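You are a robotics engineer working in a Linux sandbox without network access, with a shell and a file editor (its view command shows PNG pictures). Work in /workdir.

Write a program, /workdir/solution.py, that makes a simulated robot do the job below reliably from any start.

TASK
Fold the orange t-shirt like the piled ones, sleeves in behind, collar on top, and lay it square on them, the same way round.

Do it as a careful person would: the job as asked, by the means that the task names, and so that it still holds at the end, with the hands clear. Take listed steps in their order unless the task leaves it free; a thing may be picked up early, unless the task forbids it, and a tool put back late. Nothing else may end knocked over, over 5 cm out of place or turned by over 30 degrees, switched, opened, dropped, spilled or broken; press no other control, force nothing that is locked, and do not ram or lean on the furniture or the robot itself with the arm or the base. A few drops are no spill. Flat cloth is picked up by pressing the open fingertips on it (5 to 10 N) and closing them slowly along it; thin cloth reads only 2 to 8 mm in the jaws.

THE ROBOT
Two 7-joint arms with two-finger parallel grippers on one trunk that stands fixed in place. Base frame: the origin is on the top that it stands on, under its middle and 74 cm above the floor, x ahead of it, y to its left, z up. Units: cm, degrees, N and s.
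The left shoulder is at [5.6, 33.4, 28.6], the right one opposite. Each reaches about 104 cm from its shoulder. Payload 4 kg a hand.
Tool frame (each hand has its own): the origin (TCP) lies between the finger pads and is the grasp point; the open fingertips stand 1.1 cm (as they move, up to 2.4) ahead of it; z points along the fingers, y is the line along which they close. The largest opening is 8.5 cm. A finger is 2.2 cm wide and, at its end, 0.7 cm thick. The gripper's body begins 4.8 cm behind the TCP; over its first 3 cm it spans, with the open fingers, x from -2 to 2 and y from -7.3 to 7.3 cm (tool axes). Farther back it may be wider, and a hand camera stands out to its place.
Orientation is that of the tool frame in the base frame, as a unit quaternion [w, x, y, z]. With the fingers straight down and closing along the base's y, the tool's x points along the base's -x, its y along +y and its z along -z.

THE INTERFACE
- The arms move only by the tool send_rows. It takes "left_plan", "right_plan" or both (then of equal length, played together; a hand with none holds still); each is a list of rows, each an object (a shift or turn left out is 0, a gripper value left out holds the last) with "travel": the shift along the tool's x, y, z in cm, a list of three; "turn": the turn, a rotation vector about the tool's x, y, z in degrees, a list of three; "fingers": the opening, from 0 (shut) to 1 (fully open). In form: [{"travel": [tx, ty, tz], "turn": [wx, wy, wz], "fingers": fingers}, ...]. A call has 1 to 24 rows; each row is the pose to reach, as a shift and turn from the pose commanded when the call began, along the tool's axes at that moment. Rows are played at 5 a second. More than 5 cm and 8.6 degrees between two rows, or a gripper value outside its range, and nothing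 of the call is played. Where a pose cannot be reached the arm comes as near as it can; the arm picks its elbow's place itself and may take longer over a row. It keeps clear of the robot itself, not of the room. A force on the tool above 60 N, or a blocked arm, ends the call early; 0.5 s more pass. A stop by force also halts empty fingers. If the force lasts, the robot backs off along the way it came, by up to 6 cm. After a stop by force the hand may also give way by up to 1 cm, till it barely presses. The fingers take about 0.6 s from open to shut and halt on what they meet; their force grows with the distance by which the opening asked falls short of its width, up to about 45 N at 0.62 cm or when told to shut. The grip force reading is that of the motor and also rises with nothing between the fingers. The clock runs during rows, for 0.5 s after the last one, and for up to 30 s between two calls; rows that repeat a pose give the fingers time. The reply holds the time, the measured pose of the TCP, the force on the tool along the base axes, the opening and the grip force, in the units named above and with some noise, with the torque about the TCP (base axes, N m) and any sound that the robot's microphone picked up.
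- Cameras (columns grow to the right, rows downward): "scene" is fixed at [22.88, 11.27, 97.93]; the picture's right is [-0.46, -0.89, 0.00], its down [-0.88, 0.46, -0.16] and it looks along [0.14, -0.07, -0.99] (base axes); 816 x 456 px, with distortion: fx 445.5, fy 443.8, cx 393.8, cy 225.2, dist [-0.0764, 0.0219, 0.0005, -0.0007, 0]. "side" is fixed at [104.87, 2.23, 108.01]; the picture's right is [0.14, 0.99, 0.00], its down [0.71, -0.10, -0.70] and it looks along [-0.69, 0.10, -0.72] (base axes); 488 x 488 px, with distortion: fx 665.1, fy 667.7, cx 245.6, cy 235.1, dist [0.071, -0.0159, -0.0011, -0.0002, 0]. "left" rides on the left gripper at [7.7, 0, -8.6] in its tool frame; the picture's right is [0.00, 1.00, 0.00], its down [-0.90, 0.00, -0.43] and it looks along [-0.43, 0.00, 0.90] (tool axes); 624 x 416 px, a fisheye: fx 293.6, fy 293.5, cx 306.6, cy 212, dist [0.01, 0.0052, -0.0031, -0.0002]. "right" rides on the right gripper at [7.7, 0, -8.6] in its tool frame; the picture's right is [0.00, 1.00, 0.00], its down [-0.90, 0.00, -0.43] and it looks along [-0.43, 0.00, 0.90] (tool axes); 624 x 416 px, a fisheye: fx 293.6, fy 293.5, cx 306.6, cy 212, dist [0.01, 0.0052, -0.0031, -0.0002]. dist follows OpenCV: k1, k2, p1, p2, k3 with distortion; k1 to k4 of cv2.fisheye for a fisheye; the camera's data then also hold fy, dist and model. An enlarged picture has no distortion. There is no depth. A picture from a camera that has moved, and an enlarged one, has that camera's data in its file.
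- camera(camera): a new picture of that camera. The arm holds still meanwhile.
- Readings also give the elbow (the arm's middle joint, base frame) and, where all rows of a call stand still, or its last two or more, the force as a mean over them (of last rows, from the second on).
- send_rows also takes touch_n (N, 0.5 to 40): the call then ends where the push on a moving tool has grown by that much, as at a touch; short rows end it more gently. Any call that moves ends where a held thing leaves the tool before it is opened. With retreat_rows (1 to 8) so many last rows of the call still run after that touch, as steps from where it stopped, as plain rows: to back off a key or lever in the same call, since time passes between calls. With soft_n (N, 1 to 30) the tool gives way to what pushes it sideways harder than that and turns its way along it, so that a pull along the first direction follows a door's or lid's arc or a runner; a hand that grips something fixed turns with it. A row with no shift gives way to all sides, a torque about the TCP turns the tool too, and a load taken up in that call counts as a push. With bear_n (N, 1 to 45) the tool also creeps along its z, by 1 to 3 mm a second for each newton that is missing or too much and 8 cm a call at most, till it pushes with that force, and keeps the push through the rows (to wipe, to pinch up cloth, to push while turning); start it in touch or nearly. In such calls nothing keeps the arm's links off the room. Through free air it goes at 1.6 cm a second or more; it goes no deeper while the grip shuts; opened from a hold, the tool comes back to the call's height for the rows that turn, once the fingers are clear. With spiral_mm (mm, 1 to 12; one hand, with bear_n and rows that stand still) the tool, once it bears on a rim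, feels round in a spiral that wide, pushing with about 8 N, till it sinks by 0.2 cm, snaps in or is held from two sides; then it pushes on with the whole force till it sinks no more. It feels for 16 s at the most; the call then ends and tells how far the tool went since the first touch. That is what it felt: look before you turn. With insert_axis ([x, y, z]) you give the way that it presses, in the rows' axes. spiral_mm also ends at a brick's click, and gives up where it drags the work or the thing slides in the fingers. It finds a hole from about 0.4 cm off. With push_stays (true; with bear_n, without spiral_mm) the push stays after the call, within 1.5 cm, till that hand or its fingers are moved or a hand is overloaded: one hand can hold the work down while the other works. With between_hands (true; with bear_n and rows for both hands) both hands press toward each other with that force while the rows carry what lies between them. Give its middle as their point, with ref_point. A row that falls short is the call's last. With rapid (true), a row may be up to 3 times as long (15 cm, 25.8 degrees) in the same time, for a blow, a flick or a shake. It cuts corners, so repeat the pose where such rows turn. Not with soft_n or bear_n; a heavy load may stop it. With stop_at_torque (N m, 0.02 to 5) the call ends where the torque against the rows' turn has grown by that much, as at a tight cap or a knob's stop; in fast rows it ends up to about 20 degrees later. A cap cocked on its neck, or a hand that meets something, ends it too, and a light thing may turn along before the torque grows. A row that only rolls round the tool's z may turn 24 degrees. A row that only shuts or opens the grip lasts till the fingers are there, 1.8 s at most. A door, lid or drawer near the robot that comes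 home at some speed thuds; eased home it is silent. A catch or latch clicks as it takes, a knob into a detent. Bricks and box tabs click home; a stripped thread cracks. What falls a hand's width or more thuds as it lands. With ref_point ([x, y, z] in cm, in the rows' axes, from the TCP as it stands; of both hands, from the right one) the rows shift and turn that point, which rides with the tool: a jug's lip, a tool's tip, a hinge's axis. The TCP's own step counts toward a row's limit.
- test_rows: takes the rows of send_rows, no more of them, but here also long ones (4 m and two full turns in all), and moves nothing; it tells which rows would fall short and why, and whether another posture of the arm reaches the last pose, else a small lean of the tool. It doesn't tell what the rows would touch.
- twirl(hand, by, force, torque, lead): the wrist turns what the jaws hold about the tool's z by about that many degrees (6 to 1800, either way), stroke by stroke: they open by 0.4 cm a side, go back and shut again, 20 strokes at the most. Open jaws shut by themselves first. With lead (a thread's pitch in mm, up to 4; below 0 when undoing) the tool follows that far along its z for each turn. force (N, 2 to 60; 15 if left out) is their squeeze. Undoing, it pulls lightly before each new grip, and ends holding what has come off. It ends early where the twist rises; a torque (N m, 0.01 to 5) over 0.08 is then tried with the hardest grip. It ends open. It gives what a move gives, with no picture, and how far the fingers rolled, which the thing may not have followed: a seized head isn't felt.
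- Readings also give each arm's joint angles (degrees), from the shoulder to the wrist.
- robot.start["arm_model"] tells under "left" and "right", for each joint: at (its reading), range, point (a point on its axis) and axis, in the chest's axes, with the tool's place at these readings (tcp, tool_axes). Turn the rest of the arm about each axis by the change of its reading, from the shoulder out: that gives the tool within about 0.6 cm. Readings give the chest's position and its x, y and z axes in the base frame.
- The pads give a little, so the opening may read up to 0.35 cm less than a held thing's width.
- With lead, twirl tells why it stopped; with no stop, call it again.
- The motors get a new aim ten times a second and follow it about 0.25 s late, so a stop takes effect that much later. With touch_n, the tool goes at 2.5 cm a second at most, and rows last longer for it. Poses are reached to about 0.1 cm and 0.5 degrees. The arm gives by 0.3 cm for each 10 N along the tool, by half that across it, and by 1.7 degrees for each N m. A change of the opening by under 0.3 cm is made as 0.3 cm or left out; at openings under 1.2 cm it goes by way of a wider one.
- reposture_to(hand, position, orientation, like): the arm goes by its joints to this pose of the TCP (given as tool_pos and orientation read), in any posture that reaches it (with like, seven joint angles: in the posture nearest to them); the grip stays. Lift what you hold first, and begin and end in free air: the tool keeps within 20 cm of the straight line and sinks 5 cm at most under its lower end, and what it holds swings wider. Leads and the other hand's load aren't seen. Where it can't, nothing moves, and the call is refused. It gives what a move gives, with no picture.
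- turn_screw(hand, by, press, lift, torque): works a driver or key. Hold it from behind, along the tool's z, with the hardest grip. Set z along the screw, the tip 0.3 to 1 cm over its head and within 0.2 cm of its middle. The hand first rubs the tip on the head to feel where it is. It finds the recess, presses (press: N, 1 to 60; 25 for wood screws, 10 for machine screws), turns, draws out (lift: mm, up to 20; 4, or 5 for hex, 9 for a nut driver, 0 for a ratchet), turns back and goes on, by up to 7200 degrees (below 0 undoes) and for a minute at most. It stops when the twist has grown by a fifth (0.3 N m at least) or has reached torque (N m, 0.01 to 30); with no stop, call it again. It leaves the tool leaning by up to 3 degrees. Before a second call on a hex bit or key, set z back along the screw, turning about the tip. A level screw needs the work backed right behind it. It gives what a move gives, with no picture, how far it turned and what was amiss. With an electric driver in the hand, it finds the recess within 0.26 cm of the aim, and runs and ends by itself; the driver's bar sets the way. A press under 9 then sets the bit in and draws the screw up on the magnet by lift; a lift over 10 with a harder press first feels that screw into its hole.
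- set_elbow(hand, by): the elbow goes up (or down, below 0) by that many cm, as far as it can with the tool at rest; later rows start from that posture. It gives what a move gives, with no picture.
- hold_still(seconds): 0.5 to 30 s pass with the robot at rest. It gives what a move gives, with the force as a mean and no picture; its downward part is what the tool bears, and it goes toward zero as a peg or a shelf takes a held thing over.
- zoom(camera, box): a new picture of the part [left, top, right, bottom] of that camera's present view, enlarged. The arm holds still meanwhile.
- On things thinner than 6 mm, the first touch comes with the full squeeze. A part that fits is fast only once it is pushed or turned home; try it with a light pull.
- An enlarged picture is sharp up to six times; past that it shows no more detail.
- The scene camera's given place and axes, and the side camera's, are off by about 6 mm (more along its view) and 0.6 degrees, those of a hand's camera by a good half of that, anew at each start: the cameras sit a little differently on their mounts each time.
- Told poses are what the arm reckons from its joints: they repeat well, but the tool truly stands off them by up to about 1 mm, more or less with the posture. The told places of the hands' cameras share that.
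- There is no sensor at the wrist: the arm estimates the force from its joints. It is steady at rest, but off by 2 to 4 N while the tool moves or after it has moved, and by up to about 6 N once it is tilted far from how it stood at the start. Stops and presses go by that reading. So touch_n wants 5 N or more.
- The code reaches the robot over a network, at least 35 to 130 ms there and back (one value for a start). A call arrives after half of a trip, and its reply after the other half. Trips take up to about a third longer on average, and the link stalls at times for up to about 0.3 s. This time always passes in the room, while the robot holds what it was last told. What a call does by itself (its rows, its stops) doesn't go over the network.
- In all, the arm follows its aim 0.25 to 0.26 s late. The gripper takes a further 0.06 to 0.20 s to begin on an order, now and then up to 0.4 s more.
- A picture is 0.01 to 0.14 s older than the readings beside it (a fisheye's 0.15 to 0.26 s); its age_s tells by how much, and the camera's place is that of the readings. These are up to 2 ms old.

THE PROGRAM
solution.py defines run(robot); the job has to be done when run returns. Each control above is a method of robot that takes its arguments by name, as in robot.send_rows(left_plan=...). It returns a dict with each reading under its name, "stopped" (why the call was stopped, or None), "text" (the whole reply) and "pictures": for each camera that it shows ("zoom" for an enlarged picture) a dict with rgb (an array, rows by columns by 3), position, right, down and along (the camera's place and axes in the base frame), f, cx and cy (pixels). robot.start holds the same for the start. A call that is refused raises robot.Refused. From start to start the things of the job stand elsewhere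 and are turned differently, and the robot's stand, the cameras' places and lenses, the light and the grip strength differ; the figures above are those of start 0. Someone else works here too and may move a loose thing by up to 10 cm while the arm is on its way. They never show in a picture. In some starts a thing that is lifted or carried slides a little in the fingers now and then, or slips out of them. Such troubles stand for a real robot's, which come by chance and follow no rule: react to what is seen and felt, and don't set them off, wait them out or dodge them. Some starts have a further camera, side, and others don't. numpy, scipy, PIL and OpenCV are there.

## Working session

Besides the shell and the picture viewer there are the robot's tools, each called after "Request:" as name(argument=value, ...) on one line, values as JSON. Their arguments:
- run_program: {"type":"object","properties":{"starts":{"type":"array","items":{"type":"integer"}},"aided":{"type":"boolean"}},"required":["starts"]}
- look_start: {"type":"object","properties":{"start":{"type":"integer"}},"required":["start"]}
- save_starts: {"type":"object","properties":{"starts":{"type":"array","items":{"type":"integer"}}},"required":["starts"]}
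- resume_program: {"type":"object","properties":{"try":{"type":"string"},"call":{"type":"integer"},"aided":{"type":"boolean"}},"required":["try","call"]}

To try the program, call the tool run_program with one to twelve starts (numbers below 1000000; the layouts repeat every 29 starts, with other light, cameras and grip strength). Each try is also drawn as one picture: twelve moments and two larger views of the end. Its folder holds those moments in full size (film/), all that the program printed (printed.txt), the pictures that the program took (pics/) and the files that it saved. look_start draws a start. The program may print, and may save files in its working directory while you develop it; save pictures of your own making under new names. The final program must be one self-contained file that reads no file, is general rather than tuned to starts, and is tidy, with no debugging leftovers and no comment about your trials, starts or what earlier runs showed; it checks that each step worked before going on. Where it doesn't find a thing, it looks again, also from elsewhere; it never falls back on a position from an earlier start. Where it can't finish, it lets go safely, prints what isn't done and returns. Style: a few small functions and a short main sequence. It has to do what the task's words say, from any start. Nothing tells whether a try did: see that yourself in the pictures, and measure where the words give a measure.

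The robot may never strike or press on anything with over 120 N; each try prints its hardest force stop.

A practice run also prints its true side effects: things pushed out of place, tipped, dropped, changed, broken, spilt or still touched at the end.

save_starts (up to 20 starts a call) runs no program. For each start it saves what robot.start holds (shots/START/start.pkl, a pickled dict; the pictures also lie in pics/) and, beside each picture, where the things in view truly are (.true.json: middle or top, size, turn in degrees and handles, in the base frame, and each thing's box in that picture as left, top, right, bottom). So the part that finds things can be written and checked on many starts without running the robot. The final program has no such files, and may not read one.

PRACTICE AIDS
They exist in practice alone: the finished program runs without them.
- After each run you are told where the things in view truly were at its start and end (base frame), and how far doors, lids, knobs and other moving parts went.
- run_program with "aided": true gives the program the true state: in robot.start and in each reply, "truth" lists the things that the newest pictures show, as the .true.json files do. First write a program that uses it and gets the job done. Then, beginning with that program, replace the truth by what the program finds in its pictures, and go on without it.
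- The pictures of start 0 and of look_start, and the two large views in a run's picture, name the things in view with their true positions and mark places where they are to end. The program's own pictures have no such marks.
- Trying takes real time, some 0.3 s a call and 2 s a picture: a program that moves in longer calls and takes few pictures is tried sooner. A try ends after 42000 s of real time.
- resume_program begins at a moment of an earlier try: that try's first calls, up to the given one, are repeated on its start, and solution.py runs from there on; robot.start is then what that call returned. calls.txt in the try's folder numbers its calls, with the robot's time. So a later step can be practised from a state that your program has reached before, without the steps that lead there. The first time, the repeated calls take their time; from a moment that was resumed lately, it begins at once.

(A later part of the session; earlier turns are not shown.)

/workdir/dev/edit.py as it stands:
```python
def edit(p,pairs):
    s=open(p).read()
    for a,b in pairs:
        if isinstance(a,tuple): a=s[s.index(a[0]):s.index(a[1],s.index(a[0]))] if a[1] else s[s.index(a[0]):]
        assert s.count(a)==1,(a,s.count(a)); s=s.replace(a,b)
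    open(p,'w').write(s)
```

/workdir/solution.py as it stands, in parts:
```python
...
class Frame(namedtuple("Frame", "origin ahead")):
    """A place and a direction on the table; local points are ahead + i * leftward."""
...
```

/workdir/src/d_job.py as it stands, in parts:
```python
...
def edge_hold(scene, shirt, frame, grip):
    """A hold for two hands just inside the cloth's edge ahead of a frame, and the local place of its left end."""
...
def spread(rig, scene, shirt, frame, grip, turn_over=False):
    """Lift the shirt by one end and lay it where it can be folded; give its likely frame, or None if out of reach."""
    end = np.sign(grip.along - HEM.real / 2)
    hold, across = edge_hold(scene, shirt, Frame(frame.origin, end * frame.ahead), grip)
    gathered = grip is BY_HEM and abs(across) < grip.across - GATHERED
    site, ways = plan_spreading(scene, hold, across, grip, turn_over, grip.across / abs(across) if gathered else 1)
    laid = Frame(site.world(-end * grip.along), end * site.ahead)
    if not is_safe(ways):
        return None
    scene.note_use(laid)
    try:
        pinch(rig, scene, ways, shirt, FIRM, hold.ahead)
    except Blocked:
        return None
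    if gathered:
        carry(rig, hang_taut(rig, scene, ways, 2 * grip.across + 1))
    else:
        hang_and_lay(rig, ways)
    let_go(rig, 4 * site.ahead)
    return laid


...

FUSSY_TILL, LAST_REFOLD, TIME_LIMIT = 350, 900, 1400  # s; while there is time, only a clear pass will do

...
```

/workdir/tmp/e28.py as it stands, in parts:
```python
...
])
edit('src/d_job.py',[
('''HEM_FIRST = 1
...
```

```bash
cd /workdir && cat src/a_base.py src/c_arm.py
```

```text
"""Fold the orange t-shirt like the piled ones and lay it square on them.

Places on the table are complex numbers (x + iy, cm) and directions are unit complex numbers.
A tool pose is [x, y, z, yaw, lean x, lean y]: the fingers point down but for the lean, and
yaw is the bearing of the hand's camera.
"""
import contextlib
import itertools
from collections import namedtuple

import cv2
import numpy as np
from scipy import ndimage
from scipy.spatial import cKDTree
from scipy.spatial.transform import Rotation


class Setback(Exception):
    """A step did not come out as it should."""


class Blocked(Setback):
    """A hand did not get to its place."""


class Impasse(Exception):
    """The job cannot be finished."""


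def heading(degrees):
    return np.exp(1j * np.radians(degrees))


def bearing(direction):
    return np.degrees(np.angle(direction))


def unit(vector):
    return vector / (np.abs(vector) + 1e-9)


def wrap(degrees):
    return (degrees + 180) % 360 - 180


def over(value):
    return np.maximum(value, 0)


def cheapest(results):
    return min(results, key=lambda result: result[0])


def xy(places):
    return np.stack([np.real(places), np.imag(places)], -1)


def trace(corners, step=0.5):
    """Evenly spaced points along a line through the corners."""
    corners = np.asarray(corners, complex)
    along = np.r_[0, np.cumsum(np.abs(np.diff(corners)))]
    return np.interp(np.arange(step / 2, along[-1], step), along, corners)


class Frame(namedtuple("Frame", "origin ahead")):
    """A place and a direction on the table; local points are ahead + i * leftward."""

    def world(self, local):
        return self.origin + self.ahead * local

    def local(self, world):
        return (world - self.origin) / self.ahead


# ---------------------------------------------------------------- arms

HANDS = ("left", "right")
BASE = {"left": 6 + 33j, "right": 6 - 33j}
FOOTINGS = np.array([0, *BASE.values()])
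SHOULDER_HEIGHT, UPPER_ARM, FOREARM = 28.6, 42.1, 31.4
TIP, WRIST = 2.4, 33.4  # from the shut fingertips back to the TCP, and to the wrist
HAND_BALLS = np.array([[0, 0, -2, 2], [0, 2.6, -7, 2.8], [0, -2.6, -7, 2.8], [0, 0, -12.5, 4.3], [0, 0, -19, 4.6],
                       [0, 0, -26, 4.6], [0, 0, -WRIST, 5.2], [7.7, 0, -12, 2.7], [5.5, 2.5, -18.5, 3],
                       [5.5, -2.5, -18.5, 3]])
FIXED_BALLS = np.array([[0, 0, 3, 6], [2, 0, 10, 5], [-13, 0, 70, 12]] + [[-z / 4, 0, z, 3] for z in range(18, 60, 7)]
                       + [[base.real, base.imag, z, 5] for base in BASE.values() for z in (4, 12, 20, 28)])
LOW, HOVER, FARTHEST = 9, 12, 68  # heights of the fingertips, and how far ahead any part of an arm may go
LINK_RADII = [5.4, 6.5, 8, 5.2, 6, 7.5, 9]  # wider toward the elbow, which the arm places by itself
LEANS = np.r_[0, (np.array([[10], [22], [35], [50], [68]]) * heading(np.arange(0, 360, 30))).ravel()]


def make_pose(place, height, yaw, lean=0):
    return np.stack(np.broadcast_arrays(np.real(place), np.imag(place), height, yaw, np.real(lean), np.imag(lean)), -1)


def place_of(pose):
    return pose[..., 0] + 1j * pose[..., 1]


def raised(pose, by):
    return pose + make_pose(0, by, 0)


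def turned(poses):
    """The tool's rotations at these poses."""
    _, _, _, yaw, lean_x, lean_y = np.reshape(poses, (-1, 6)).T
    upright = Rotation.from_euler("xz", np.c_[np.full_like(yaw, 180), yaw], degrees=True)
    return Rotation.from_rotvec(np.c_[lean_y, -lean_x, 0 * yaw], degrees=True) * upright


def dot(a, b):
    return (a * b).sum(-1, keepdims=True)


def normed(vectors):
    return vectors / np.sqrt(dot(vectors, vectors) + 1e-9)


def gaps(balls, others):
    """The least gap between each set of balls and each other set."""
    a, b = balls.reshape(-1, 4), others.reshape(-1, 4)
    squares = dot(a[:, :3], a[:, :3]) + dot(b[:, :3], b[:, :3]).T - 2 * a[:, :3] @ b[:, :3].T
    gap = np.sqrt(over(squares)) - a[:, 3:] - b[:, 3]
    return gap.reshape(*balls.shape[:2], *others.shape[:2]).min((1, 3))


def posture(hand, poses):
    """How awkward these poses are for the arm with its elbow up, and balls that cover the arm."""
    poses = np.reshape(poses, (-1, 6))
    axes = turned(poses).as_matrix()
    centres = poses[:, None, :3] + HAND_BALLS[:, :3] @ axes.transpose(0, 2, 1)
    shoulder, wrist = np.r_[xy(BASE[hand]), SHOULDER_HEIGHT], centres[:, 6]
    span, line = np.linalg.norm(wrist - shoulder, axis=1, keepdims=True), normed(wrist - shoulder)
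    along = (UPPER_ARM ** 2 - FOREARM ** 2 + span ** 2) / (2 * span)
    upward = normed([0, 0, 1] - line * line[:, 2:])
    elbow = shoulder + along * line + np.sqrt(over(UPPER_ARM ** 2 - along ** 2)) * upward
    forearm, fingers = normed(wrist - elbow), axes[..., 2]
    hinge, outward = normed(np.cross(fingers, forearm)), place_of(wrist) - BASE[hand]
    bend = np.degrees(np.arccos(np.clip(dot(forearm, fingers)[:, 0], -1, 1)))
    roll = np.degrees(np.arccos(np.clip(dot(hinge, axes[..., 1])[:, 0], -1, 1)))
    roll = np.maximum(roll, np.abs(poses[:, 3] - bearing(outward)))
    links = np.stack([start + share * (elbow - start) for start in (wrist, shoulder + 0 * wrist)
                      for share in (0.25, 0.5, 0.75)] + [elbow], 1)
    balls = np.concatenate([np.dstack([centres, 0 * centres[..., 0] + HAND_BALLS[:, 3]]),
                            np.dstack([links, 0 * links[..., 0] + LINK_RADII])], 1)
    room = np.minimum(gaps(balls[:, :12], FIXED_BALLS[None])[:, 0], (balls[:, 1:, 2] - balls[:, 1:, 3]).min(1))
    behind, ahead = ((BASE[hand] - place_of(elbow)) / unit(outward)).real, (balls[..., 0] + balls[..., 3]).max(1)
    excess = [29.5 - span[:, 0], span[:, 0] - 68, (bend - 102) / 3, (25 - bend) / 4, (roll - 130) / 9,
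              (behind - 3) / 3, (20 - np.abs(outward)) / 3, (-3 - outward.real) / 3, 1.5 * (2.5 - room),
              ahead - FARTHEST]
    return (over(np.array(excess)) ** 2).sum(0), balls


class Course:
    """A hand's way with the leans it could take at each pose.

    For a pinch both fingertips stay level. With a roll, the hand keeps that lean along the pinched ridge.
    """

    def __init__(self, hand, way, surcharge=0, roll=None):
        low, ridge = way[:, 2:3] < LOW, heading(way[:, 3:4])
        self.leans = np.tile(LEANS, (len(way), 1)) if roll is None else ridge * (roll + 1j * np.linspace(-48, 48, 9))
        if low[0]:
            self.leans[0] = ridge[0] * (np.linspace(-42, 42, len(LEANS)) if roll is None else roll)
        self.hand, self.poses = hand, way[:, None] + make_pose(0, 0, 0, self.leans)
        strain, balls = posture(hand, self.poses)
        self.costs = strain.reshape(self.leans.shape) + np.abs(self.leans) ** 2 / np.where(low, 900, 2400)
        self.costs += surcharge / len(way)
        if low[0]:
            self.costs[0] += posture(hand, raised(self.poses[0], HOVER))[0]
        self.balls = balls.reshape(*self.leans.shape, -1, 4)
        self.least = self.costs.min(1).sum()

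    def costs_after(self, k, last):
        """The costs of the leans at a pose after that lean at the one before; the wrist keeps off the arm's base."""
        midway = place_of(self.balls[k, :, 6] + self.balls[k - 1, last, 6]) / 2 - BASE[self.hand]
        change = np.abs(self.leans[k] - self.leans[k - 1, last])
        return self.costs[k] + change ** 2 / 900 + (over(22 - np.abs(midway)) / 3) ** 2


def fit_pair(first, second, limit=np.inf):
    """The leans with which two courses stay in reach and clear of each other: the cost and the ways."""
    total, chosen = 0, []
    for k in range(len(first.poses)):
        costs = [course.costs_after(k, chosen[-1][n]) if k else course.costs[0]
                 for n, course in enumerate((first, second))]
        for spread in (0, 6):
            a, b = (np.flatnonzero(cost <= cost.min() + spread) for cost in costs)
            clash = over(5 - gaps(first.balls[k, a], second.balls[k, b])) ** 3 / 2
            if not clash.any():
                break
        both = costs[0][a, None] + costs[1][b] + clash
        i, j = np.unravel_index(both.argmin(), both.shape)
        total += both[i, j]
        chosen.append((a[i], b[j]))
        if total > limit:
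            return np.inf, None
    steps = np.arange(len(chosen))
    return total, {course.hand: course.poses[steps, pick] for course, pick in zip((first, second), zip(*chosen))}


def best_pair(pairs):
    best = np.inf, None
    for first, second in sorted(pairs, key=lambda pair: pair[0].least + pair[1].least):
        if first.least + second.least < best[0]:
            best = cheapest([best, fit_pair(first, second, best[0])])
    return best


def pinch_courses(hand, way, twists, rolls):
    """The courses of a hand for a way that begins with a pinch: either way round, and a little twisted."""
    for flip, twist, roll in itertools.product((0, 180), twists, rolls):
        course = way + make_pose(0, 0, flip + twist)
        off = course[:, 3] - bearing(place_of(course) - BASE[hand])
        course[:, 3] -= 360 * round((off.min() + off.max()) / 720)
        yield Course(hand, course, abs(twist) / 18, roll)


def rest_pose(hand):
    outward = heading(10 * np.sign(BASE[hand].imag))
    return make_pose(BASE[hand] + 27 * outward, 44, bearing(outward))


def plan_ways(ways, twists=(0, -25, 25), rolls=(None,)):
    """Fit yaws and leans to the hands' ways: the cost, and each hand's poses. A hand with no way rests."""
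    stops = len(next(iter(ways.values())))
    ways = {hand: ways.get(hand, np.tile(rest_pose(hand), (stops, 1))) for hand in HANDS}
    courses = [pinch_courses(hand, way, twists, rolls) if way[0, 2] < LOW else [Course(hand, way)]
               for hand, way in ways.items()]
    return best_pair(itertools.product(*courses))


def least_gap(ways):
    """How close the arms come to each other on these ways."""
    return gaps(*(posture(hand, ways[hand])[1] for hand in HANDS)).diagonal().min()


def is_safe(ways):
    """Tell that both arms can follow these ways and stay apart."""
    return all(posture(hand, ways[hand])[0].max() < 20 for hand in HANDS) and least_gap(ways) > 0


def reach_cost(hand, places):
    """A quick guess at how awkward it is to work at these places."""
    distance, from_other_base = np.abs(places - BASE[hand]), np.abs(places - np.conj(BASE[hand]))
    excess = [(30 - distance) / 9, (20 - distance) / 3, (distance - 63) / 10, (distance - 86) / 2,
              (19 - np.abs(places)) / 3, (12 - np.real(places)) / 4, 2 * (11 - from_other_base)]
    return (over(np.array(excess)) ** 2).sum(0)


def pair_cost(left, right):
    """A quick guess at how awkward it is to have the hands at these places together."""
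    apart = []
    for sign, hand, own, other in ((-1, "left", left, right), (1, "right", right, left)):
        seen = (other - BASE[hand]) * np.conj(unit(own - BASE[hand]))
        apart.append(np.where(seen.real < np.abs(own - BASE[hand]), sign * seen.imag, np.abs(own - other)))
    return reach_cost("left", left) + reach_cost("right", right) + (over(15 - np.minimum(*apart)) / 5) ** 2


class Rig:
    """The robot, moved by poses of the fingertips."""

    def __init__(self, robot):
        self.robot, self.state = robot, dict(robot.start)
        self.yaw, self.holding = dict.fromkeys(HANDS, 0), set()

    def call(self, control, **arguments):
        reply = getattr(self.robot, control)(**arguments)
        self.state.update(reply)
        return reply

    def time(self):
        return self.state["time_s"]

    def picture(self, hand):
        return self.call("camera", camera=hand)["pictures"][hand]

    def tool(self, hand):
        position, orientation = self.state[hand + "_tool_pos"], self.state[hand + "_orientation"]
        return np.array(position), Rotation.from_quat(np.roll(orientation, -1))

    def pose(self, hand):
        position, rotation = self.tool(hand)
        fingers = rotation.apply([0, 0, 1])
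        lean = unit(place_of(fingers)) * np.degrees(np.arccos(np.clip(-fingers[2], -1, 1)))
        yaw = -bearing(place_of((turned(make_pose(0, 0, 0, lean))[0].inv() * rotation).apply([1, 0, 0])))
        tip = position + TIP * fingers
        return make_pose(place_of(tip), tip[2], self.yaw[hand] + wrap(yaw - self.yaw[hand]), lean)

    def holds(self, hand, least=0.12):
        return least < self.state[hand + "_grip_width"] < 2.4

    def squeeze(self):
        """Ease and shut again any fingers that halted on the soft cloth short of their full force."""
        for hand in HANDS:
            if hand in self.holding and self.state[hand + "_finger_force"] < 15:
                eased = max(self.state[hand + "_grip_width"] + 0.06, 0.42)
                self.call("send_rows", **{hand + "_plan": [{"fingers": eased / 8.5}, {"fingers": 0}]})

    def settle(self, hand, pose):
        """Go to a pose by the joints, with the elbow up and the wrist bent the usual way."""
        rotation, swivel = turned(pose)[0], float(-np.sign(BASE[hand].imag) * bearing(place_of(pose) - BASE[hand]))
        self.call("reposture_to", hand=hand, position=(pose[:3] - rotation.apply([0, 0, TIP])).tolist(),
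                  orientation=np.roll(rotation.as_quat(), 1).tolist(), like=[swivel, 15, 0, 90, 0, 75, 0])
        self.yaw[hand] = pose[3]

    def unwind(self, limit=55):
        """Settle an arm whose elbow has swung out further than that or whose wrist has flipped."""
        for hand in HANDS:
            joints = self.state[hand + "_joint angles"]
            if abs(joints[2]) > limit or joints[5] < 0:
                with contextlib.suppress(self.robot.Refused):
                    self.settle(hand, self.pose(hand))

    def rows(self, hand, poses, openings):
        position, rotation = self.tool(hand)
        goals = turned(poses)
        travels = rotation.inv().apply(poses[:, :3] - goals.apply([0, 0, TIP]) - position)
        turns = (rotation.inv() * goals).as_rotvec(degrees=True)
        return [{"travel": travel.tolist(), "turn": turn.tolist(),
                 **({} if np.isnan(cm) or hand in self.holding else {"fingers": cm / 8.5})}
                for travel, turn, cm in zip(travels, turns, openings)]

    def move(self, ways, openings=np.nan, step=4.4, **options):
        """Lead the hands through their poses together, free ones with these openings (cm); tell if they got there."""
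        ways = {hand: np.vstack([self.pose(hand), way]) for hand, way in ways.items()}
        legs = np.abs(np.diff(list(ways.values()), axis=1))
        length, swing = np.linalg.norm(legs[..., :3], axis=2), np.linalg.norm(legs[..., 4:], axis=2) + legs[..., 3]
        counts = np.ceil(np.maximum(length / step, swing / 8.2).max(0) + 1e-6).astype(int)
        times = np.concatenate([k + np.arange(1, count + 1) / count for k, count in enumerate(counts)])
        openings = np.repeat(np.broadcast_to(openings, counts.shape), counts).astype(float)
        for part in np.array_split(np.arange(len(times)), np.ceil(len(times) / 24)):
            poses = {hand: np.array([np.interp(times[part], np.arange(len(way)), column) for column in way.T]).T
                     for hand, way in ways.items()}
            plans = {hand + "_plan": self.rows(hand, poses[hand], openings[part]) for hand in ways}
            stopped = self.call("send_rows", **plans, **options)["stopped"]
            self.yaw.update({hand: poses[hand][:, 3].mean() for hand in ways})
            self.yaw.update({hand: self.pose(hand)[3] for hand in ways})
            if stopped or any(np.linalg.norm(self.pose(hand)[:3] - poses[hand][-1, :3]) > 1.5 for hand in ways):
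                return False
        return True

    def glide(self, ways, openings=np.nan):
        """Like move, with the hands leaning further where reach or the other hand asks for it."""
        stops = len(next(iter(ways.values())))
        _, fitted = fit_pair(*(Course(hand, ways.get(hand, np.tile(self.pose(hand), (stops, 1)))) for hand in HANDS))
        return self.move({hand: fitted[hand] for hand in ways}, openings)

    def travel(self, goals, openings=np.nan):
        """Bring hands to new poses through free air, together or one after the other."""
        shares = np.linspace(0, 1, 7)[:, None]
        ways = {hand: self.pose(hand) + shares * (goals.get(hand, self.pose(hand)) - self.pose(hand)) for hand in HANDS}
        for hand in goals:
            ways[hand][1:-1, 2] = np.maximum(ways[hand][1:-1, 2], HOVER)
        together, early, late = np.arange(1, 7), np.minimum(np.arange(1, 13), 6), over(np.arange(-5, 7))
        timings = [(together, together)] + [(early, late), (late, early)] * (len(goals) == 2)
        _, fitted = best_pair([[Course(hand, ways[hand][timing], len(timing) / 6)
                                for hand, timing in zip(HANDS, pair)] for pair in timings])
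        if not self.move({hand: np.vstack([fitted[hand][:-1], goals[hand]]) for hand in goals}, openings):
            raise Blocked("a hand did not get to its place")
```

```bash
cd /workdir && cp -r src tmp/src_b15 && python3 - <<'E'
import sys
sys.path.insert(0,'dev')
from edit import edit
edit('src/d_job.py',[
("FUSSY_TILL, LAST_REFOLD, TIME_LIMIT = 350, 900, 1400","FUSSY_TILL, LAST_REFOLD, TIME_LIMIT = 350, 900, 1200"),
("""    hold, across = edge_hold(scene, shirt, Frame(frame.origin, end * frame.ahead), grip)
    gathered""","""    hold, across = edge_hold(scene, shirt, Frame(frame.origin, end * frame.ahead), grip)
    if abs(across) < 2:
        return None
    gathered"""),
])
E
python3 dev/build.py && python3 -m py_compile solution.py && wc solution.py && awk 'length>120' solution.py | head; grep -n -i -E "harness|FORCE =|open\(|truth|pickle|imwrite|savez|TODO|debug" solution.py; tail -32 solution.py; python3 -m pyflakes solution.py 2>&1 | head
```

```text
 1350  8490 66429 solution.py
# ---------------------------------------------------------------- the job

FUSSY_TILL, LAST_REFOLD, TIME_LIMIT = 350, 900, 1200  # s; while there is time, only a clear pass will do


def do_job(rig):
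    """Go through the steps, anew after a setback, till the shirt lies neatly on the pile."""
    scene = guess = None
    for _ in range(20):
        with recovering(rig, scene):
            if not scene:
                scene, guess = survey(rig)
                continue
            guess = lay_flat(rig, scene, guess)
            fold_and_pile(rig, scene, guess)
            view, flaw, gravity = inspect(rig, scene)
            if gravity < np.interp(rig.time(), [FUSSY_TILL, LAST_REFOLD], [0.8, 1]):
                return
            if rig.time() > LAST_REFOLD:
                raise Impasse("the shirt lies on the pile, but " + flaw)
            print("Folding again:", flaw)
            folded = box_round(view.shirt, scene.pile.frame.ahead).frame
            guess = spread(rig, scene, view.shirt, folded, BY_NECK) or Frame(folded.world(21), folded.ahead)
    raise Impasse("the shirt is not folded on the pile")


def run(robot):
    try:
        do_job(Rig(robot))
        print("The shirt lies folded on the pile.")
    except Impasse as reason:
        print("Not done:", reason)
python3.13: No module named pyflakes
```

```bash
cd /workdir && cat src/b_see.py
```

```text
# ---------------------------------------------------------------- seeing

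CELL = 0.25
MAP_CORNER = -20 - 90j
MAP = MAP_CORNER + CELL * (np.arange(480)[:, None] + 1j * np.arange(720))


def lookup(layer, places):
    """The values of a map layer at these places."""
    cells = np.rint(xy(np.asarray(places) - MAP_CORNER) / CELL).astype(int)
    return layer[np.clip(cells[..., 0], 0, MAP.shape[0] - 1), np.clip(cells[..., 1], 0, MAP.shape[1] - 1)]


def disc(radius):
    size = 2 * round(radius / CELL) + 1
    return cv2.getStructuringElement(cv2.MORPH_ELLIPSE, (size, size))


def morph(mask, operation, radius):
    return cv2.morphologyEx(mask.astype(np.uint8), operation, disc(radius)) > 0


def depth_in(mask):
    """How far each cell lies inside the mask, in cm; below 0 outside."""
    inside, outside = (cv2.distanceTransform(m.astype(np.uint8), cv2.DIST_L2, 5) for m in (mask, ~mask))
    return CELL * np.clip(inside - outside - np.where(mask, 0.5, -0.5), -400, 400)


def largest(mask, weights):
    """The patch of a mask that weighs the most."""
    labels, count = ndimage.label(mask)
    return labels == 1 + np.argmax(np.bincount(labels.ravel(), weights.ravel())[1:]) if count else mask


def area(mask):
    return mask.sum() * CELL ** 2


def outline(mask):
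    """The points round a mask, anticlockwise."""
    ring = max(cv2.findContours(mask.astype(np.uint8), cv2.RETR_EXTERNAL, cv2.CHAIN_APPROX_NONE)[0], key=len)
    return trace(MAP[ring[:, 0, 1], ring[:, 0, 0]], CELL)


def from_above(picture, height):
    """A hand camera's picture redrawn on the map, for things at that height; black where unseen."""
    rays = np.dstack([MAP.real, MAP.imag, np.full(MAP.shape, height)]) - picture["position"]
    right, down, along = (rays @ np.asarray(picture[axis]) for axis in ("right", "down", "along"))
    off_axis = np.hypot(right, down) + 1e-9
    angle = np.arctan2(off_axis, along)
    scale = angle * np.polyval([*picture["dist"][3::-1], 1], angle ** 2) / off_axis
    columns = np.where(angle < 1.05, right * scale * picture["f"] + picture["cx"], -9)
    rows = down * scale * picture["fy"] + picture["cy"]
    return cv2.remap(picture["rgb"], columns.astype(np.float32), rows.astype(np.float32), cv2.INTER_LINEAR)


def tints(image, blur):
    """Redness, yellowness and brightness of each cell."""
    smooth = cv2.GaussianBlur(image.astype(np.float32), (0, 0), blur / CELL)
    red, green, blue = np.log(smooth + 6).transpose(2, 0, 1)
    return red - green, green - blue, smooth.max(2)


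View = namedtuple("View", "shirt printed blue seen image")


def read_view(picture, height=0.4):
    """Masks of the orange shirt, its yellow print, the blue pile and all that the picture shows."""
    image = from_above(picture, height)
    redness, yellowness, brightness = tints(image, 0.2)
    redness *= np.interp(brightness, [200, 255], [1, 1.5])  # glare washes the red out
    seen = morph(brightness > 28, cv2.MORPH_OPEN, 0.5)
    bare = seen & (np.abs(redness - 0.2) < 0.3)
    bare_red, bare_yellow = (np.median(tint[bare]) if bare.any() else 0.2 for tint in (redness, yellowness))
    orange = seen & (redness > bare_red + 0.26)
    if area(orange) > 50:
        orange &= redness > (bare_red + np.percentile(redness[orange], 30)) / 2 - 0.03
    yellow = seen & ~orange & (yellowness > bare_yellow + 0.45) & (redness > bare_red - 0.35)
    printed = morph(yellow, cv2.MORPH_OPEN, 0.5) & morph(orange, cv2.MORPH_DILATE, 3)
    shirt = morph(morph(orange | printed, cv2.MORPH_CLOSE, 0.5), cv2.MORPH_OPEN, 0.5)
    blue = morph(seen & (redness + yellowness < bare_red + bare_yellow - 0.65), cv2.MORPH_OPEN, 0.5)
    shirt, blue = (ndimage.binary_fill_holes(largest(mask, brightness ** 2)) for mask in (shirt, blue))
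    return View(shirt, printed & shirt, blue, seen, image)


def grain_of(image):
    """The run of the stripes at each cell, as a doubled angle; long where they are all parallel."""
    shade = np.log(image[..., 1].astype(np.float32) + 6)
    slope_x, slope_y = np.gradient(cv2.GaussianBlur(shade, (0, 0), 1) - cv2.GaussianBlur(shade, (0, 0), 4))
    return ndimage.gaussian_filter(unit((slope_x + 1j * slope_y) ** 2), 1.5 / CELL)


def woodiness(picture):
    """How much each cell looks like the top before the robot (-2 to 2, 0 if unknown), and its grain."""
    image, view = from_above(picture, 0), read_view(picture)
    redness, yellowness, brightness = tints(image, 0.7)
    cloth = morph(view.shirt | view.blue, cv2.MORPH_DILATE, 4)
    known = morph(view.seen & (brightness > 55), cv2.MORPH_ERODE, 2.5) & ~cloth
    sample = known & (np.abs(MAP - 20) < 25)
    hue, grain = yellowness - 1.7 * redness, grain_of(image)
    run = unit((grain * np.abs(grain) ** 6)[sample].sum())
    score = np.clip((hue - np.percentile(hue[sample], 60)) / 0.03 + 1.2, -1, 1)
    score += np.clip(((grain / run).real - 0.45) / 0.25, -1, 1)
    return np.where(cloth, 1, score * known), run


def find_table(pictures):
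    """The bare table top: the rectangle that holds the most wood, less what stands on it."""
    scores, runs = zip(*map(woodiness, pictures))
    wood, places = ((np.sum(scores, 0) - 0.3) * (MAP.real > 10))[::2, ::2].ravel(), MAP[::2, ::2].ravel()
    best = -np.inf
    for across in np.sqrt(unit(sum(runs))) * heading(np.arange(-2, 2.1)):
        ways = across * 1j ** np.arange(4)
        reach = (places / ways[:, None]).real
        least = (FOOTINGS / ways[:, None]).real.max(1) + 4
        edges = least + 20
        for side in [*range(4)] * 2:
            within = np.delete(reach < edges[:, None], side, 0).all(0) & (reach[side] > least[side])
            gain = np.cumsum(np.bincount((2 * (reach[side, within] - least[side])).astype(int), wood[within], 1))
            edges[side] = least[side] + (1 + np.argmax(gain)) / 2
        total = wood[(reach < edges[:, None]).all(0)].sum()
        if total > best:
            best, top = total, ((MAP / ways[:, None, None]).real < edges[:, None, None]).all(0)
    foreign = ndimage.gaussian_filter(np.max(scores, 0), 2 / CELL) < 0.2
    foreign = morph(foreign & top & (MAP.real > 20), cv2.MORPH_OPEN, 4)
    return top, morph(foreign, cv2.MORPH_DILATE, 4)


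Box = namedtuple("Box", "frame length width")
PILE_TOP = 4.2


def find_pile(view):
    """The top shirt of the pile, its frame pointing to the collar, and whether it is in full view."""
    middle, size, angle = cv2.minAreaRect(xy(outline(view.blue)).astype(np.float32))
    width, length = sorted(size)
    frame = Frame(complex(*middle), heading(angle + 90 * (size[1] > size[0])))
    local = frame.local(MAP[view.blue])
    central = local.real[np.abs(local.imag) < 2]
    if central.max() + central.min() > 0:
        frame = Frame(frame.origin, -frame.ahead)
    hidden = morph(view.blue, cv2.MORPH_DILATE, 1.5) & view.shirt
    return Box(frame, length, width), area(view.blue) > 0.85 * length * width and area(hidden) < 9


# The flat shirt from the middle between its neck points: toward the collar + i * across.
NECK, SHOULDER, CUFF, ARMPIT, HEM = 5.35j, -4.2 + 14j, -12.7 + 24.3j, -17.4 + 15.3j, -41.5 + 15.3j
NECKLINE = [np.conj(NECK), -1.4 - 2.6j, -1.7, -1.4 + 2.6j, NECK]
UPPER_EDGE = [[-2 - 9.5j, *NECKLINE, SHOULDER, CUFF, -18.6 + 20.3j, ARMPIT]]
YOKE = [[-2.7 - 11j, *NECKLINE, -2.7 + 11j]]
COLLAR = [[-0.7 - 6.4j, -5.1j, -0.9 - 3j, -1.25, -0.9 + 3j, 5.1j, -0.7 + 6.4j]]
SKIRT = [[HEM + 17, HEM, np.conj(HEM), np.conj(HEM) + 17]]
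PRINT = -13.6
# Points that even a pleated shirt covers, and points past its ends.
CORE = np.add.outer(np.linspace(-4, -37, 12), np.linspace(-8j, 8j, 5)).ravel()
BEYOND = np.add.outer([4, -46], [-6j, 0, 6j]).ravel()


def mirrored(edges):
    return [np.conj(edge[::-1]) for edge in edges]


def frames_round(frame, shift, turn, shifts=5, turns=5):
    steps = np.linspace(-shift, shift, shifts)
    x, y, angle = (grid.reshape(-1, 1) for grid in np.meshgrid(steps, steps, np.linspace(-turn, turn, turns)))
    return Frame(frame.origin + x + 1j * y, frame.ahead * heading(angle))


def match(mask, edges, near=None, hidden=None, within=12):
    """The least misfit in cm of these anticlockwise edges on the mask's outline, and the frame in which they lie so.

    Where a map layer tells that cloth may be hidden, a miss counts for little.
    """
    lines = [trace(edge, 1.0) for edge in edges]
    inward = np.concatenate([1j * unit(np.gradient(line)) for line in lines])
    points, depth = np.concatenate(lines), depth_in(mask)
    pivot = points.mean()
    probes, wanted = np.r_[points + 0.6 * inward, points - 0.6 * inward] - pivot, np.repeat([0.6, -0.6], len(points))
    worst = np.full(MAP.shape, 2.5) if hidden is None else np.where(hidden & (depth > -7), 0.8, 2.5)

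    def best(frames, every=1):
        places = frames.world(probes[::every])
        misses = np.minimum(np.abs(lookup(depth, places) - wanted[::every]), lookup(worst, places))
        errors = np.sqrt((misses ** 2).mean(1))
        return [(errors[k], Frame(frames.origin[k, 0], frames.ahead[k, 0])) for k in np.argsort(errors)[:12]]

    if near:
        seeds = best(frames_round(Frame(near.world(pivot), near.ahead), within, 24, 25, 13), 2)[:1]
    else:
        spots = MAP[::5, ::5][depth[::5, ::5] > -3]
        origins, angles = (grid.reshape(-1, 1) for grid in np.meshgrid(spots, np.arange(0, 360, 8)))
        seeds = best(Frame(origins, heading(angles)), 3)
    for shift, turn in ((1, 4), (0.3, 1.2)):
        seeds = [best(frames_round(frame, shift, turn))[0] for _, frame in seeds]
    error, frame = cheapest(seeds)
    return error, Frame(frame.world(-pivot), frame.ahead)


def likeliest_match(mask, edges, guess, hidden=None):
    """Like match, but a fit near the guess goes before a slightly better one elsewhere."""
    near, anywhere = (match(mask, edges, frame, hidden) for frame in (guess, None))
    return near if near[0] < anywhere[0] + 0.25 else anywhere


def find_collar(shirt, guess):
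    """How unlike a collar the outline is near a guess (1 is too unlike), and the middle between its points."""
    misfit, collar = match(shirt, COLLAR, guess, within=4.5)
    return misfit / 0.45, collar.origin


def frame_by_print(view):
    """The frame that runs from the print down the length of the cloth; None if print and cloth do not fit that."""
    if area(view.printed) < 10:
        return None
    ways, depth = heading(np.arange(0, 360, 3))[:, None], depth_in(view.shirt)
    frames = Frame(MAP[view.printed].mean() - PRINT * ways, ways)
    core, beyond = (lookup(depth, frames.world(points)) for points in (CORE, BEYOND))
    k = np.argmax(np.clip(core, -4, 8).mean(1) - np.maximum(beyond, -2).mean(1) / 2)
    return Frame(frames.origin[k, 0], ways[k, 0]) if (core[k] > 0).mean() > 0.87 else None


def print_fits(view, frame):
    """Tell that the print, if it shows, lies where it would on a flat shirt in that frame."""
    return area(view.printed) < 10 or abs(MAP[view.printed].mean() - frame.world(PRINT)) < 2.8


def creasing(view, frame):
    """How steeply the shading of the plain cloth changes across the middle of a folded shirt, per cm."""
    redness, _, brightness = tints(view.image, 0.35)
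    plain = morph(view.shirt & (redness > np.median(redness[view.shirt]) - 0.15), cv2.MORPH_ERODE, 1)
    plain &= np.abs(frame.local(MAP).real + 1.5) < 6
    slope_x, slope_y = np.gradient(np.log(brightness + 6), CELL)
    return np.sqrt((((slope_x + 1j * slope_y) / frame.ahead).imag[plain] ** 2).sum() / (plain.sum() + 1))


def corner_at(mask, tip):
    """A frame at a place on the mask's outline that points out of the mask."""
    return Frame(tip, unit(tip - MAP[mask & (np.abs(MAP - tip) < 5)].mean()))


def box_round(mask, ahead):
    """The tightest box round a mask that points roughly that way."""
    directions = ahead * heading(np.arange(-20, 20.1, 0.5))
    local = xy(outline(mask) / directions[:, None])
    low, high = np.percentile(local, [2, 98], axis=1)
    k = np.argmin((high - low).prod(1))
    return Box(Frame(complex(*(high + low)[k] / 2) * directions[k], directions[k]), *(high - low)[k])
```

Request:
run_program(starts=[650,651,652,654,655,656,657,658,660,661,664,666])

```text
start 650: the program ran to its end; ended at 598 s after 245 calls; force stops 0; side effects: wash tub was pushed out of place; picture: runs/027_start650/film.png
truly, at the start (base frame, cm): orange t-shirt middle [17.5, 6.9, 2.6], its own corners (two of the hem, then the upper outer ends) [[19.4, 6.5, 0.1], [15.2, 11.7, 0.1], [12.5, 15.0, 0.5], [25.1, 0.6, 0.1]], the middle of its top edge [15.9, 18.3, 0.1], 24% lying open; folded blue t-shirt middle [25.6, -15.6, 3.1], turned -75.0 degrees; folded green t-shirt middle [25.8, -15.8, 1.0], turned -78.0 degrees; white laundry tub middle [57.0, 57.0, 5.0], turned -87.0 degrees
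truly, at the end (base frame, cm): orange t-shirt middle [24.5, -16.6, 5.9], its own corners (two of the hem, then the upper outer ends) [[30.2, -10.2, 4.3], [31.8, -20.1, 4.8], [30.6, -11.1, 5.3], [28.3, -16.8, 5.5]], the middle of its top edge [36.3, -14.6, 4.3], 28% lying open
Folding again: its collar is off the middle
The shirt lies folded on the pile.

start 651: the program ran to its end; ended at 203 s after 88 calls; force stops 0; side effects: none; picture: runs/027_start651/film.png
truly, at the start (base frame, cm): orange t-shirt middle [26.4, -2.6, 2.6], its own corners (two of the hem, then the upper outer ends) [[26.1, -0.7, 0.1], [22.9, -6.6, 0.1], [20.9, -10.3, 0.5], [29.3, 6.8, 0.1]], the middle of its top edge [16.5, -8.5, 0.1], 24% lying open; folded blue t-shirt middle [40.3, 36.6, 3.1], turned 60.0 degrees; folded green t-shirt middle [40.3, 36.9, 1.0], turned 57.0 degrees
truly, at the end (base frame, cm): orange t-shirt middle [42.3, 35.4, 5.8], its own corners (two of the hem, then the upper outer ends) [[34.7, 36.8, 5.1], [39.6, 40.4, 5.4], [33.9, 34.5, 6.4], [37.8, 38.4, 4.9]], the middle of its top edge [32.1, 42.6, 4.3], 29% lying open
The shirt lies folded on the pile.

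start 652: the program ran to its end; ended at 198 s after 87 calls; force stops 0; side effects: none; picture: runs/027_start652/film.png
truly, at the start (base frame, cm): orange t-shirt middle [33.7, 3.2, 2.6], its own corners (two of the hem, then the upper outer ends) [[32.7, 4.8, 0.1], [31.9, -1.8, 0.1], [31.5, -6.0, 0.5], [32.9, 13.0, 0.1]], the middle of its top edge [26.8, -6.0, 0.1], 24% lying open; folded blue t-shirt middle [53.3, 26.5, 3.1], turned 58.0 degrees; folded green t-shirt middle [53.3, 26.8, 1.0], turned 55.0 degrees
truly, at the end (base frame, cm): orange t-shirt middle [54.8, 24.8, 5.9], its own corners (two of the hem, then the upper outer ends) [[47.2, 21.2, 5.2], [52.9, 31.3, 5.3], [47.8, 28.2, 5.0], [51.5, 30.1, 5.0]], the middle of its top edge [44.5, 33.0, 4.3], 31% lying open
The shirt lies folded on the pile.

start 654: the program ran to its end; ended at 235 s after 101 calls; force stops 0; side effects: none; picture: runs/027_start654/film.png
truly, at the start (base frame, cm): orange t-shirt middle [30.5, 3.2, 2.6], its own corners (two of the hem, then the upper outer ends) [[29.0, 4.4, 0.1], [30.1, -2.2, 0.1], [30.9, -6.3, 0.5], [26.9, 12.4, 0.1]], the middle of its top edge [26.4, -7.6, 0.1], 24% lying open; folded blue t-shirt middle [42.8, 29.8, 3.1], turned 16.0 degrees; folded green t-shirt middle [43.4, 29.4, 1.0], turned 14.0 degrees
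truly, at the end (base frame, cm): orange t-shirt middle [43.0, 28.0, 5.7], its own corners (two of the hem, then the upper outer ends) [[37.4, 31.9, 4.8], [43.7, 34.8, 5.1], [36.6, 32.0, 6.3], [39.9, 35.2, 4.7]], the middle of its top edge [41.6, 40.7, 4.3], 29% lying open
The shirt lies folded on the pile.

start 655: the program ran to its end; ended at 265 s after 117 calls; force stops 0; side effects: none; picture: runs/027_start655/film.png
truly, at the start (base frame, cm): orange t-shirt middle [20.7, 5.7, 2.6], its own corners (two of the hem, then the upper outer ends) [[20.2, 7.5, 0.1], [17.8, 1.2, 0.1], [16.3, -2.7, 0.5], [22.4, 15.4, 0.1]], the middle of its top edge [11.8, -1.5, 0.1], 24% lying open; folded blue t-shirt middle [42.3, 26.2, 3.1], turned 41.0 degrees; folded green t-shirt middle [43.3, 26.9, 1.0], turned 38.0 degrees
truly, at the end (base frame, cm): orange t-shirt middle [43.7, 24.9, 5.8], its own corners (two of the hem, then the upper outer ends) [[36.2, 28.9, 4.6], [44.2, 32.3, 4.3], [37.9, 28.0, 6.8], [43.4, 29.2, 4.5]], the middle of its top edge [36.1, 34.4, 4.3], 28% lying open
The shirt lies folded on the pile.

start 656: the program ran to its end; ended at 215 s after 91 calls; force stops 0; side effects: none; picture: runs/027_start656/film.png
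truly, at the start (base frame, cm): orange t-shirt middle [30.5, -17.9, 2.6], its own corners (two of the hem, then the upper outer ends) [[28.6, -17.4, 0.1], [32.7, -22.7, 0.1], [35.3, -26.1, 0.5], [23.0, -11.4, 0.1]], the middle of its top edge [31.9, -29.3, 0.1], 24% lying open; folded blue t-shirt middle [30.2, 18.7, 3.1], turned 88.0 degrees; folded green t-shirt middle [30.4, 19.8, 1.0], turned 86.0 degrees
truly, at the end (base frame, cm): orange t-shirt middle [31.8, 19.2, 5.7], its own corners (two of the hem, then the upper outer ends) [[24.7, 14.4, 4.7], [25.7, 21.1, 5.3], [26.5, 15.4, 6.3], [26.4, 19.7, 4.3]], the middle of its top edge [19.6, 21.4, 4.3], 29% lying open
The shirt lies folded on the pile.

start 657: the program ran to its end; ended at 256 s after 113 calls; force stops 0; side effects: none; picture: runs/027_start657/film.png
truly, at the start (base frame, cm): orange t-shirt middle [27.9, -2.4, 2.6], its own corners (two of the hem, then the upper outer ends) [[26.9, -0.8, 0.1], [25.9, -7.4, 0.1], [25.4, -11.6, 0.5], [27.4, 7.5, 0.1]], the middle of its top edge [20.7, -11.4, 0.1], 24% lying open; folded blue t-shirt middle [39.2, 34.5, 3.1], turned 50.0 degrees; folded green t-shirt middle [39.5, 35.0, 1.0], turned 48.0 degrees
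truly, at the end (base frame, cm): orange t-shirt middle [40.6, 33.1, 5.9], its own corners (two of the hem, then the upper outer ends) [[32.7, 34.5, 5.3], [40.7, 42.8, 5.4], [34.7, 34.0, 7.7], [36.4, 33.7, 6.3]], the middle of its top edge [32.3, 41.1, 4.3], 29% lying open
The shirt lies folded on the pile.

start 658: the program ran to its end; ended at 214 s after 91 calls; force stops 0; side effects: none; picture: runs/027_start658/film.png
truly, at the start (base frame, cm): orange t-shirt middle [33.8, -22.9, 2.6], its own corners (two of the hem, then the upper outer ends) [[32.0, -22.3, 0.1], [35.5, -27.9, 0.1], [37.7, -31.5, 0.5], [27.0, -15.7, 0.1]], the middle of its top edge [34.0, -34.4, 0.1], 24% lying open
truly, at the end (base frame, cm): orange t-shirt middle [31.9, 22.6, 5.8], its own corners (two of the hem, then the upper outer ends) [[23.3, 19.9, 4.9], [25.1, 25.9, 4.6], [27.9, 19.3, 6.0], [26.5, 23.8, 4.7]], the middle of its top edge [20.6, 23.8, 4.3], 26% lying open
The shirt lies folded on the pile.

start 660: the program ran to its end; ended at 222 s after 90 calls; force stops 0; side effects: none; picture: runs/027_start660/film.png
truly, at the start (base frame, cm): orange t-shirt middle [31.7, -10.5, 2.6], its own corners (two of the hem, then the upper outer ends) [[30.2, -9.4, 0.1], [31.8, -15.9, 0.1], [32.9, -20.0, 0.5], [27.4, -1.6, 0.1]], the middle of its top edge [28.5, -21.6, 0.1], 23% lying open; folded blue t-shirt middle [23.0, 12.8, 3.1], turned 123.0 degrees
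truly, at the end (base frame, cm): orange t-shirt middle [24.0, 12.9, 5.9], its own corners (two of the hem, then the upper outer ends) [[18.9, 4.4, 4.8], [18.2, 11.7, 5.0], [22.0, 7.2, 7.0], [19.8, 12.4, 5.5]], the middle of its top edge [14.9, 6.2, 4.3], 27% lying open
The shirt lies folded on the pile.

start 661: the program ran to its end; ended at 270 s after 107 calls; force stops 0; side effects: none; picture: runs/027_start661/film.png
truly, at the start (base frame, cm): orange t-shirt middle [33.9, -16.0, 2.6], its own corners (two of the hem, then the upper outer ends) [[32.2, -15.0, 0.1], [34.6, -21.3, 0.1], [36.1, -25.2, 0.5], [28.6, -7.6, 0.1]], the middle of its top edge [32.0, -27.3, 0.1], 24% lying open; folded blue t-shirt middle [23.2, 11.6, 3.1], turned 61.0 degrees; folded green t-shirt middle [23.8, 11.8, 1.0], turned 59.0 degrees
truly, at the end (base frame, cm): orange t-shirt middle [24.8, 10.3, 5.9], its own corners (two of the hem, then the upper outer ends) [[18.2, 8.7, 5.5], [20.0, 21.3, 5.7], [20.1, 12.3, 4.8], [20.2, 8.0, 6.6]], the middle of its top edge [15.2, 16.7, 4.3], 28% lying open
The shirt lies folded on the pile.

start 664: the program ran to its end; ended at 213 s after 89 calls; force stops 0; side effects: none; picture: runs/027_start664/film.png
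truly, at the start (base frame, cm): orange t-shirt middle [26.9, -18.6, 2.6], its own corners (two of the hem, then the upper outer ends) [[25.5, -17.4, 0.1], [26.6, -24.0, 0.1], [27.3, -28.1, 0.5], [23.5, -9.4, 0.1]], the middle of its top edge [22.7, -29.4, 0.1], 24% lying open; folded blue t-shirt middle [23.7, 5.8, 3.1], turned 64.0 degrees; folded green t-shirt middle [24.4, 6.0, 1.0], turned 61.0 degrees
truly, at the end (base frame, cm): orange t-shirt middle [25.0, 4.9, 5.8], its own corners (two of the hem, then the upper outer ends) [[14.2, 4.2, 4.9], [21.5, 13.2, 5.1], [17.9, 4.4, 5.7], [21.9, 7.1, 4.8]], the middle of its top edge [14.5, 10.0, 4.3], 29% lying open
The shirt lies folded on the pile.

start 666: the program ran to its end; ended at 224 s after 91 calls; force stops 0; side effects: none; picture: runs/027_start666/film.png
truly, at the start (base frame, cm): orange t-shirt middle [21.0, 1.3, 2.6], its own corners (two of the hem, then the upper outer ends) [[19.7, 2.7, 0.1], [20.0, -4.0, 0.1], [20.3, -8.2, 0.5], [18.5, 10.8, 0.1]], the middle of its top edge [15.7, -9.0, 0.1], 24% lying open; folded blue t-shirt middle [46.0, 27.8, 3.1], turned 28.0 degrees; folded green t-shirt middle [46.9, 28.0, 1.0], turned 26.0 degrees
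truly, at the end (base frame, cm): orange t-shirt middle [46.1, 25.2, 5.8], its own corners (two of the hem, then the upper outer ends) [[36.4, 26.2, 6.2], [47.5, 30.6, 4.3], [46.6, 31.7, 4.3], [44.0, 28.2, 4.6]], the middle of its top edge [39.5, 35.9, 4.3], 30% lying open
The shirt lies folded on the pile.
```

```bash
cd /workdir && cp solution.py tmp/solution_b15.py && cp -r src tmp/src_b15final && python3 tmp/k1.py 027; cat tmp/k1.py; cat tmp/h6.py
```

```text
"""offline: table estimates and piled results of clean runs"""
import sys,glob,os,re,pickle; sys.path.insert(0,'/workdir/dev')
import mock; from fin import *
from multiprocessing import Pool
S=mock.load()
def pics(run): return [f for f in sorted(glob.glob(f'/workdir/runs/{run}/pics/*_left.png')+glob.glob(f'/workdir/runs/{run}/pics/*_right.png')) if not os.path.basename(f).startswith('000')]
def job(run):
    out=[]; pile=None
    for f in pics(run):
        p=load(f)
        if p['position'][2]<42: continue
        v=S.read_view(p,S.PILE_TOP-1.2)
        if S.area(v.blue)>200:
            b,whole=S.find_pile(v); d=abs(complex(*p['position'][:2])-b.frame.origin)
            if whole and (pile is None or d<20): pile=b
        elif pile and S.area(v.shirt)>200 and abs(S.MAP[v.shirt].mean()-pile.frame.origin)<5:
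            out.append(dict(run=run,f=f,est=[pile.frame.origin.real,pile.frame.origin.imag,S.bearing(pile.frame.ahead),pile.length,pile.width]))
    return out
if __name__=='__main__':
    runs=[os.path.basename(d) for d in sorted(glob.glob('/workdir/runs/%s*'%sys.argv[1]))]
    with Pool(2) as P: out=sum(P.map(job,runs,1),[])
    pickle.dump(out,open('/workdir/tmp/piled.pkl','wb')); ims=[];labs=[]
    for o in out:
        im=rect(load(o['f']),complex(*o['est'][:2]),heading(o['est'][2]),6,11,16); ims.append(boxes(im,11,16)); labs.append(o['run'][-3:]+' '+os.path.basename(o['f'])[:3])
    cv2.imwrite('/workdir/tmp/a.png',sheet(ims,5,None,labs))
import sys,pickle; sys.path.insert(0,'/workdir/dev')
import mock,numpy as np
from cam import load
S=mock.load()
for o in pickle.load(open('/workdir/tmp/piled.pkl','rb')):
    v=S.read_view(load(o['f']),S.PILE_TOP+1.8); b=S.Box(S.Frame(complex(*o['est'][:2]),S.heading(o['est'][2])),*o['est'][3:])
    f=S.flaws_of(v,b); print(o['run'].ljust(13),*['%.2f'%x for x in f.values()],'REFOLD' if max(f.values())>.8 else '')
print(list(f))
```

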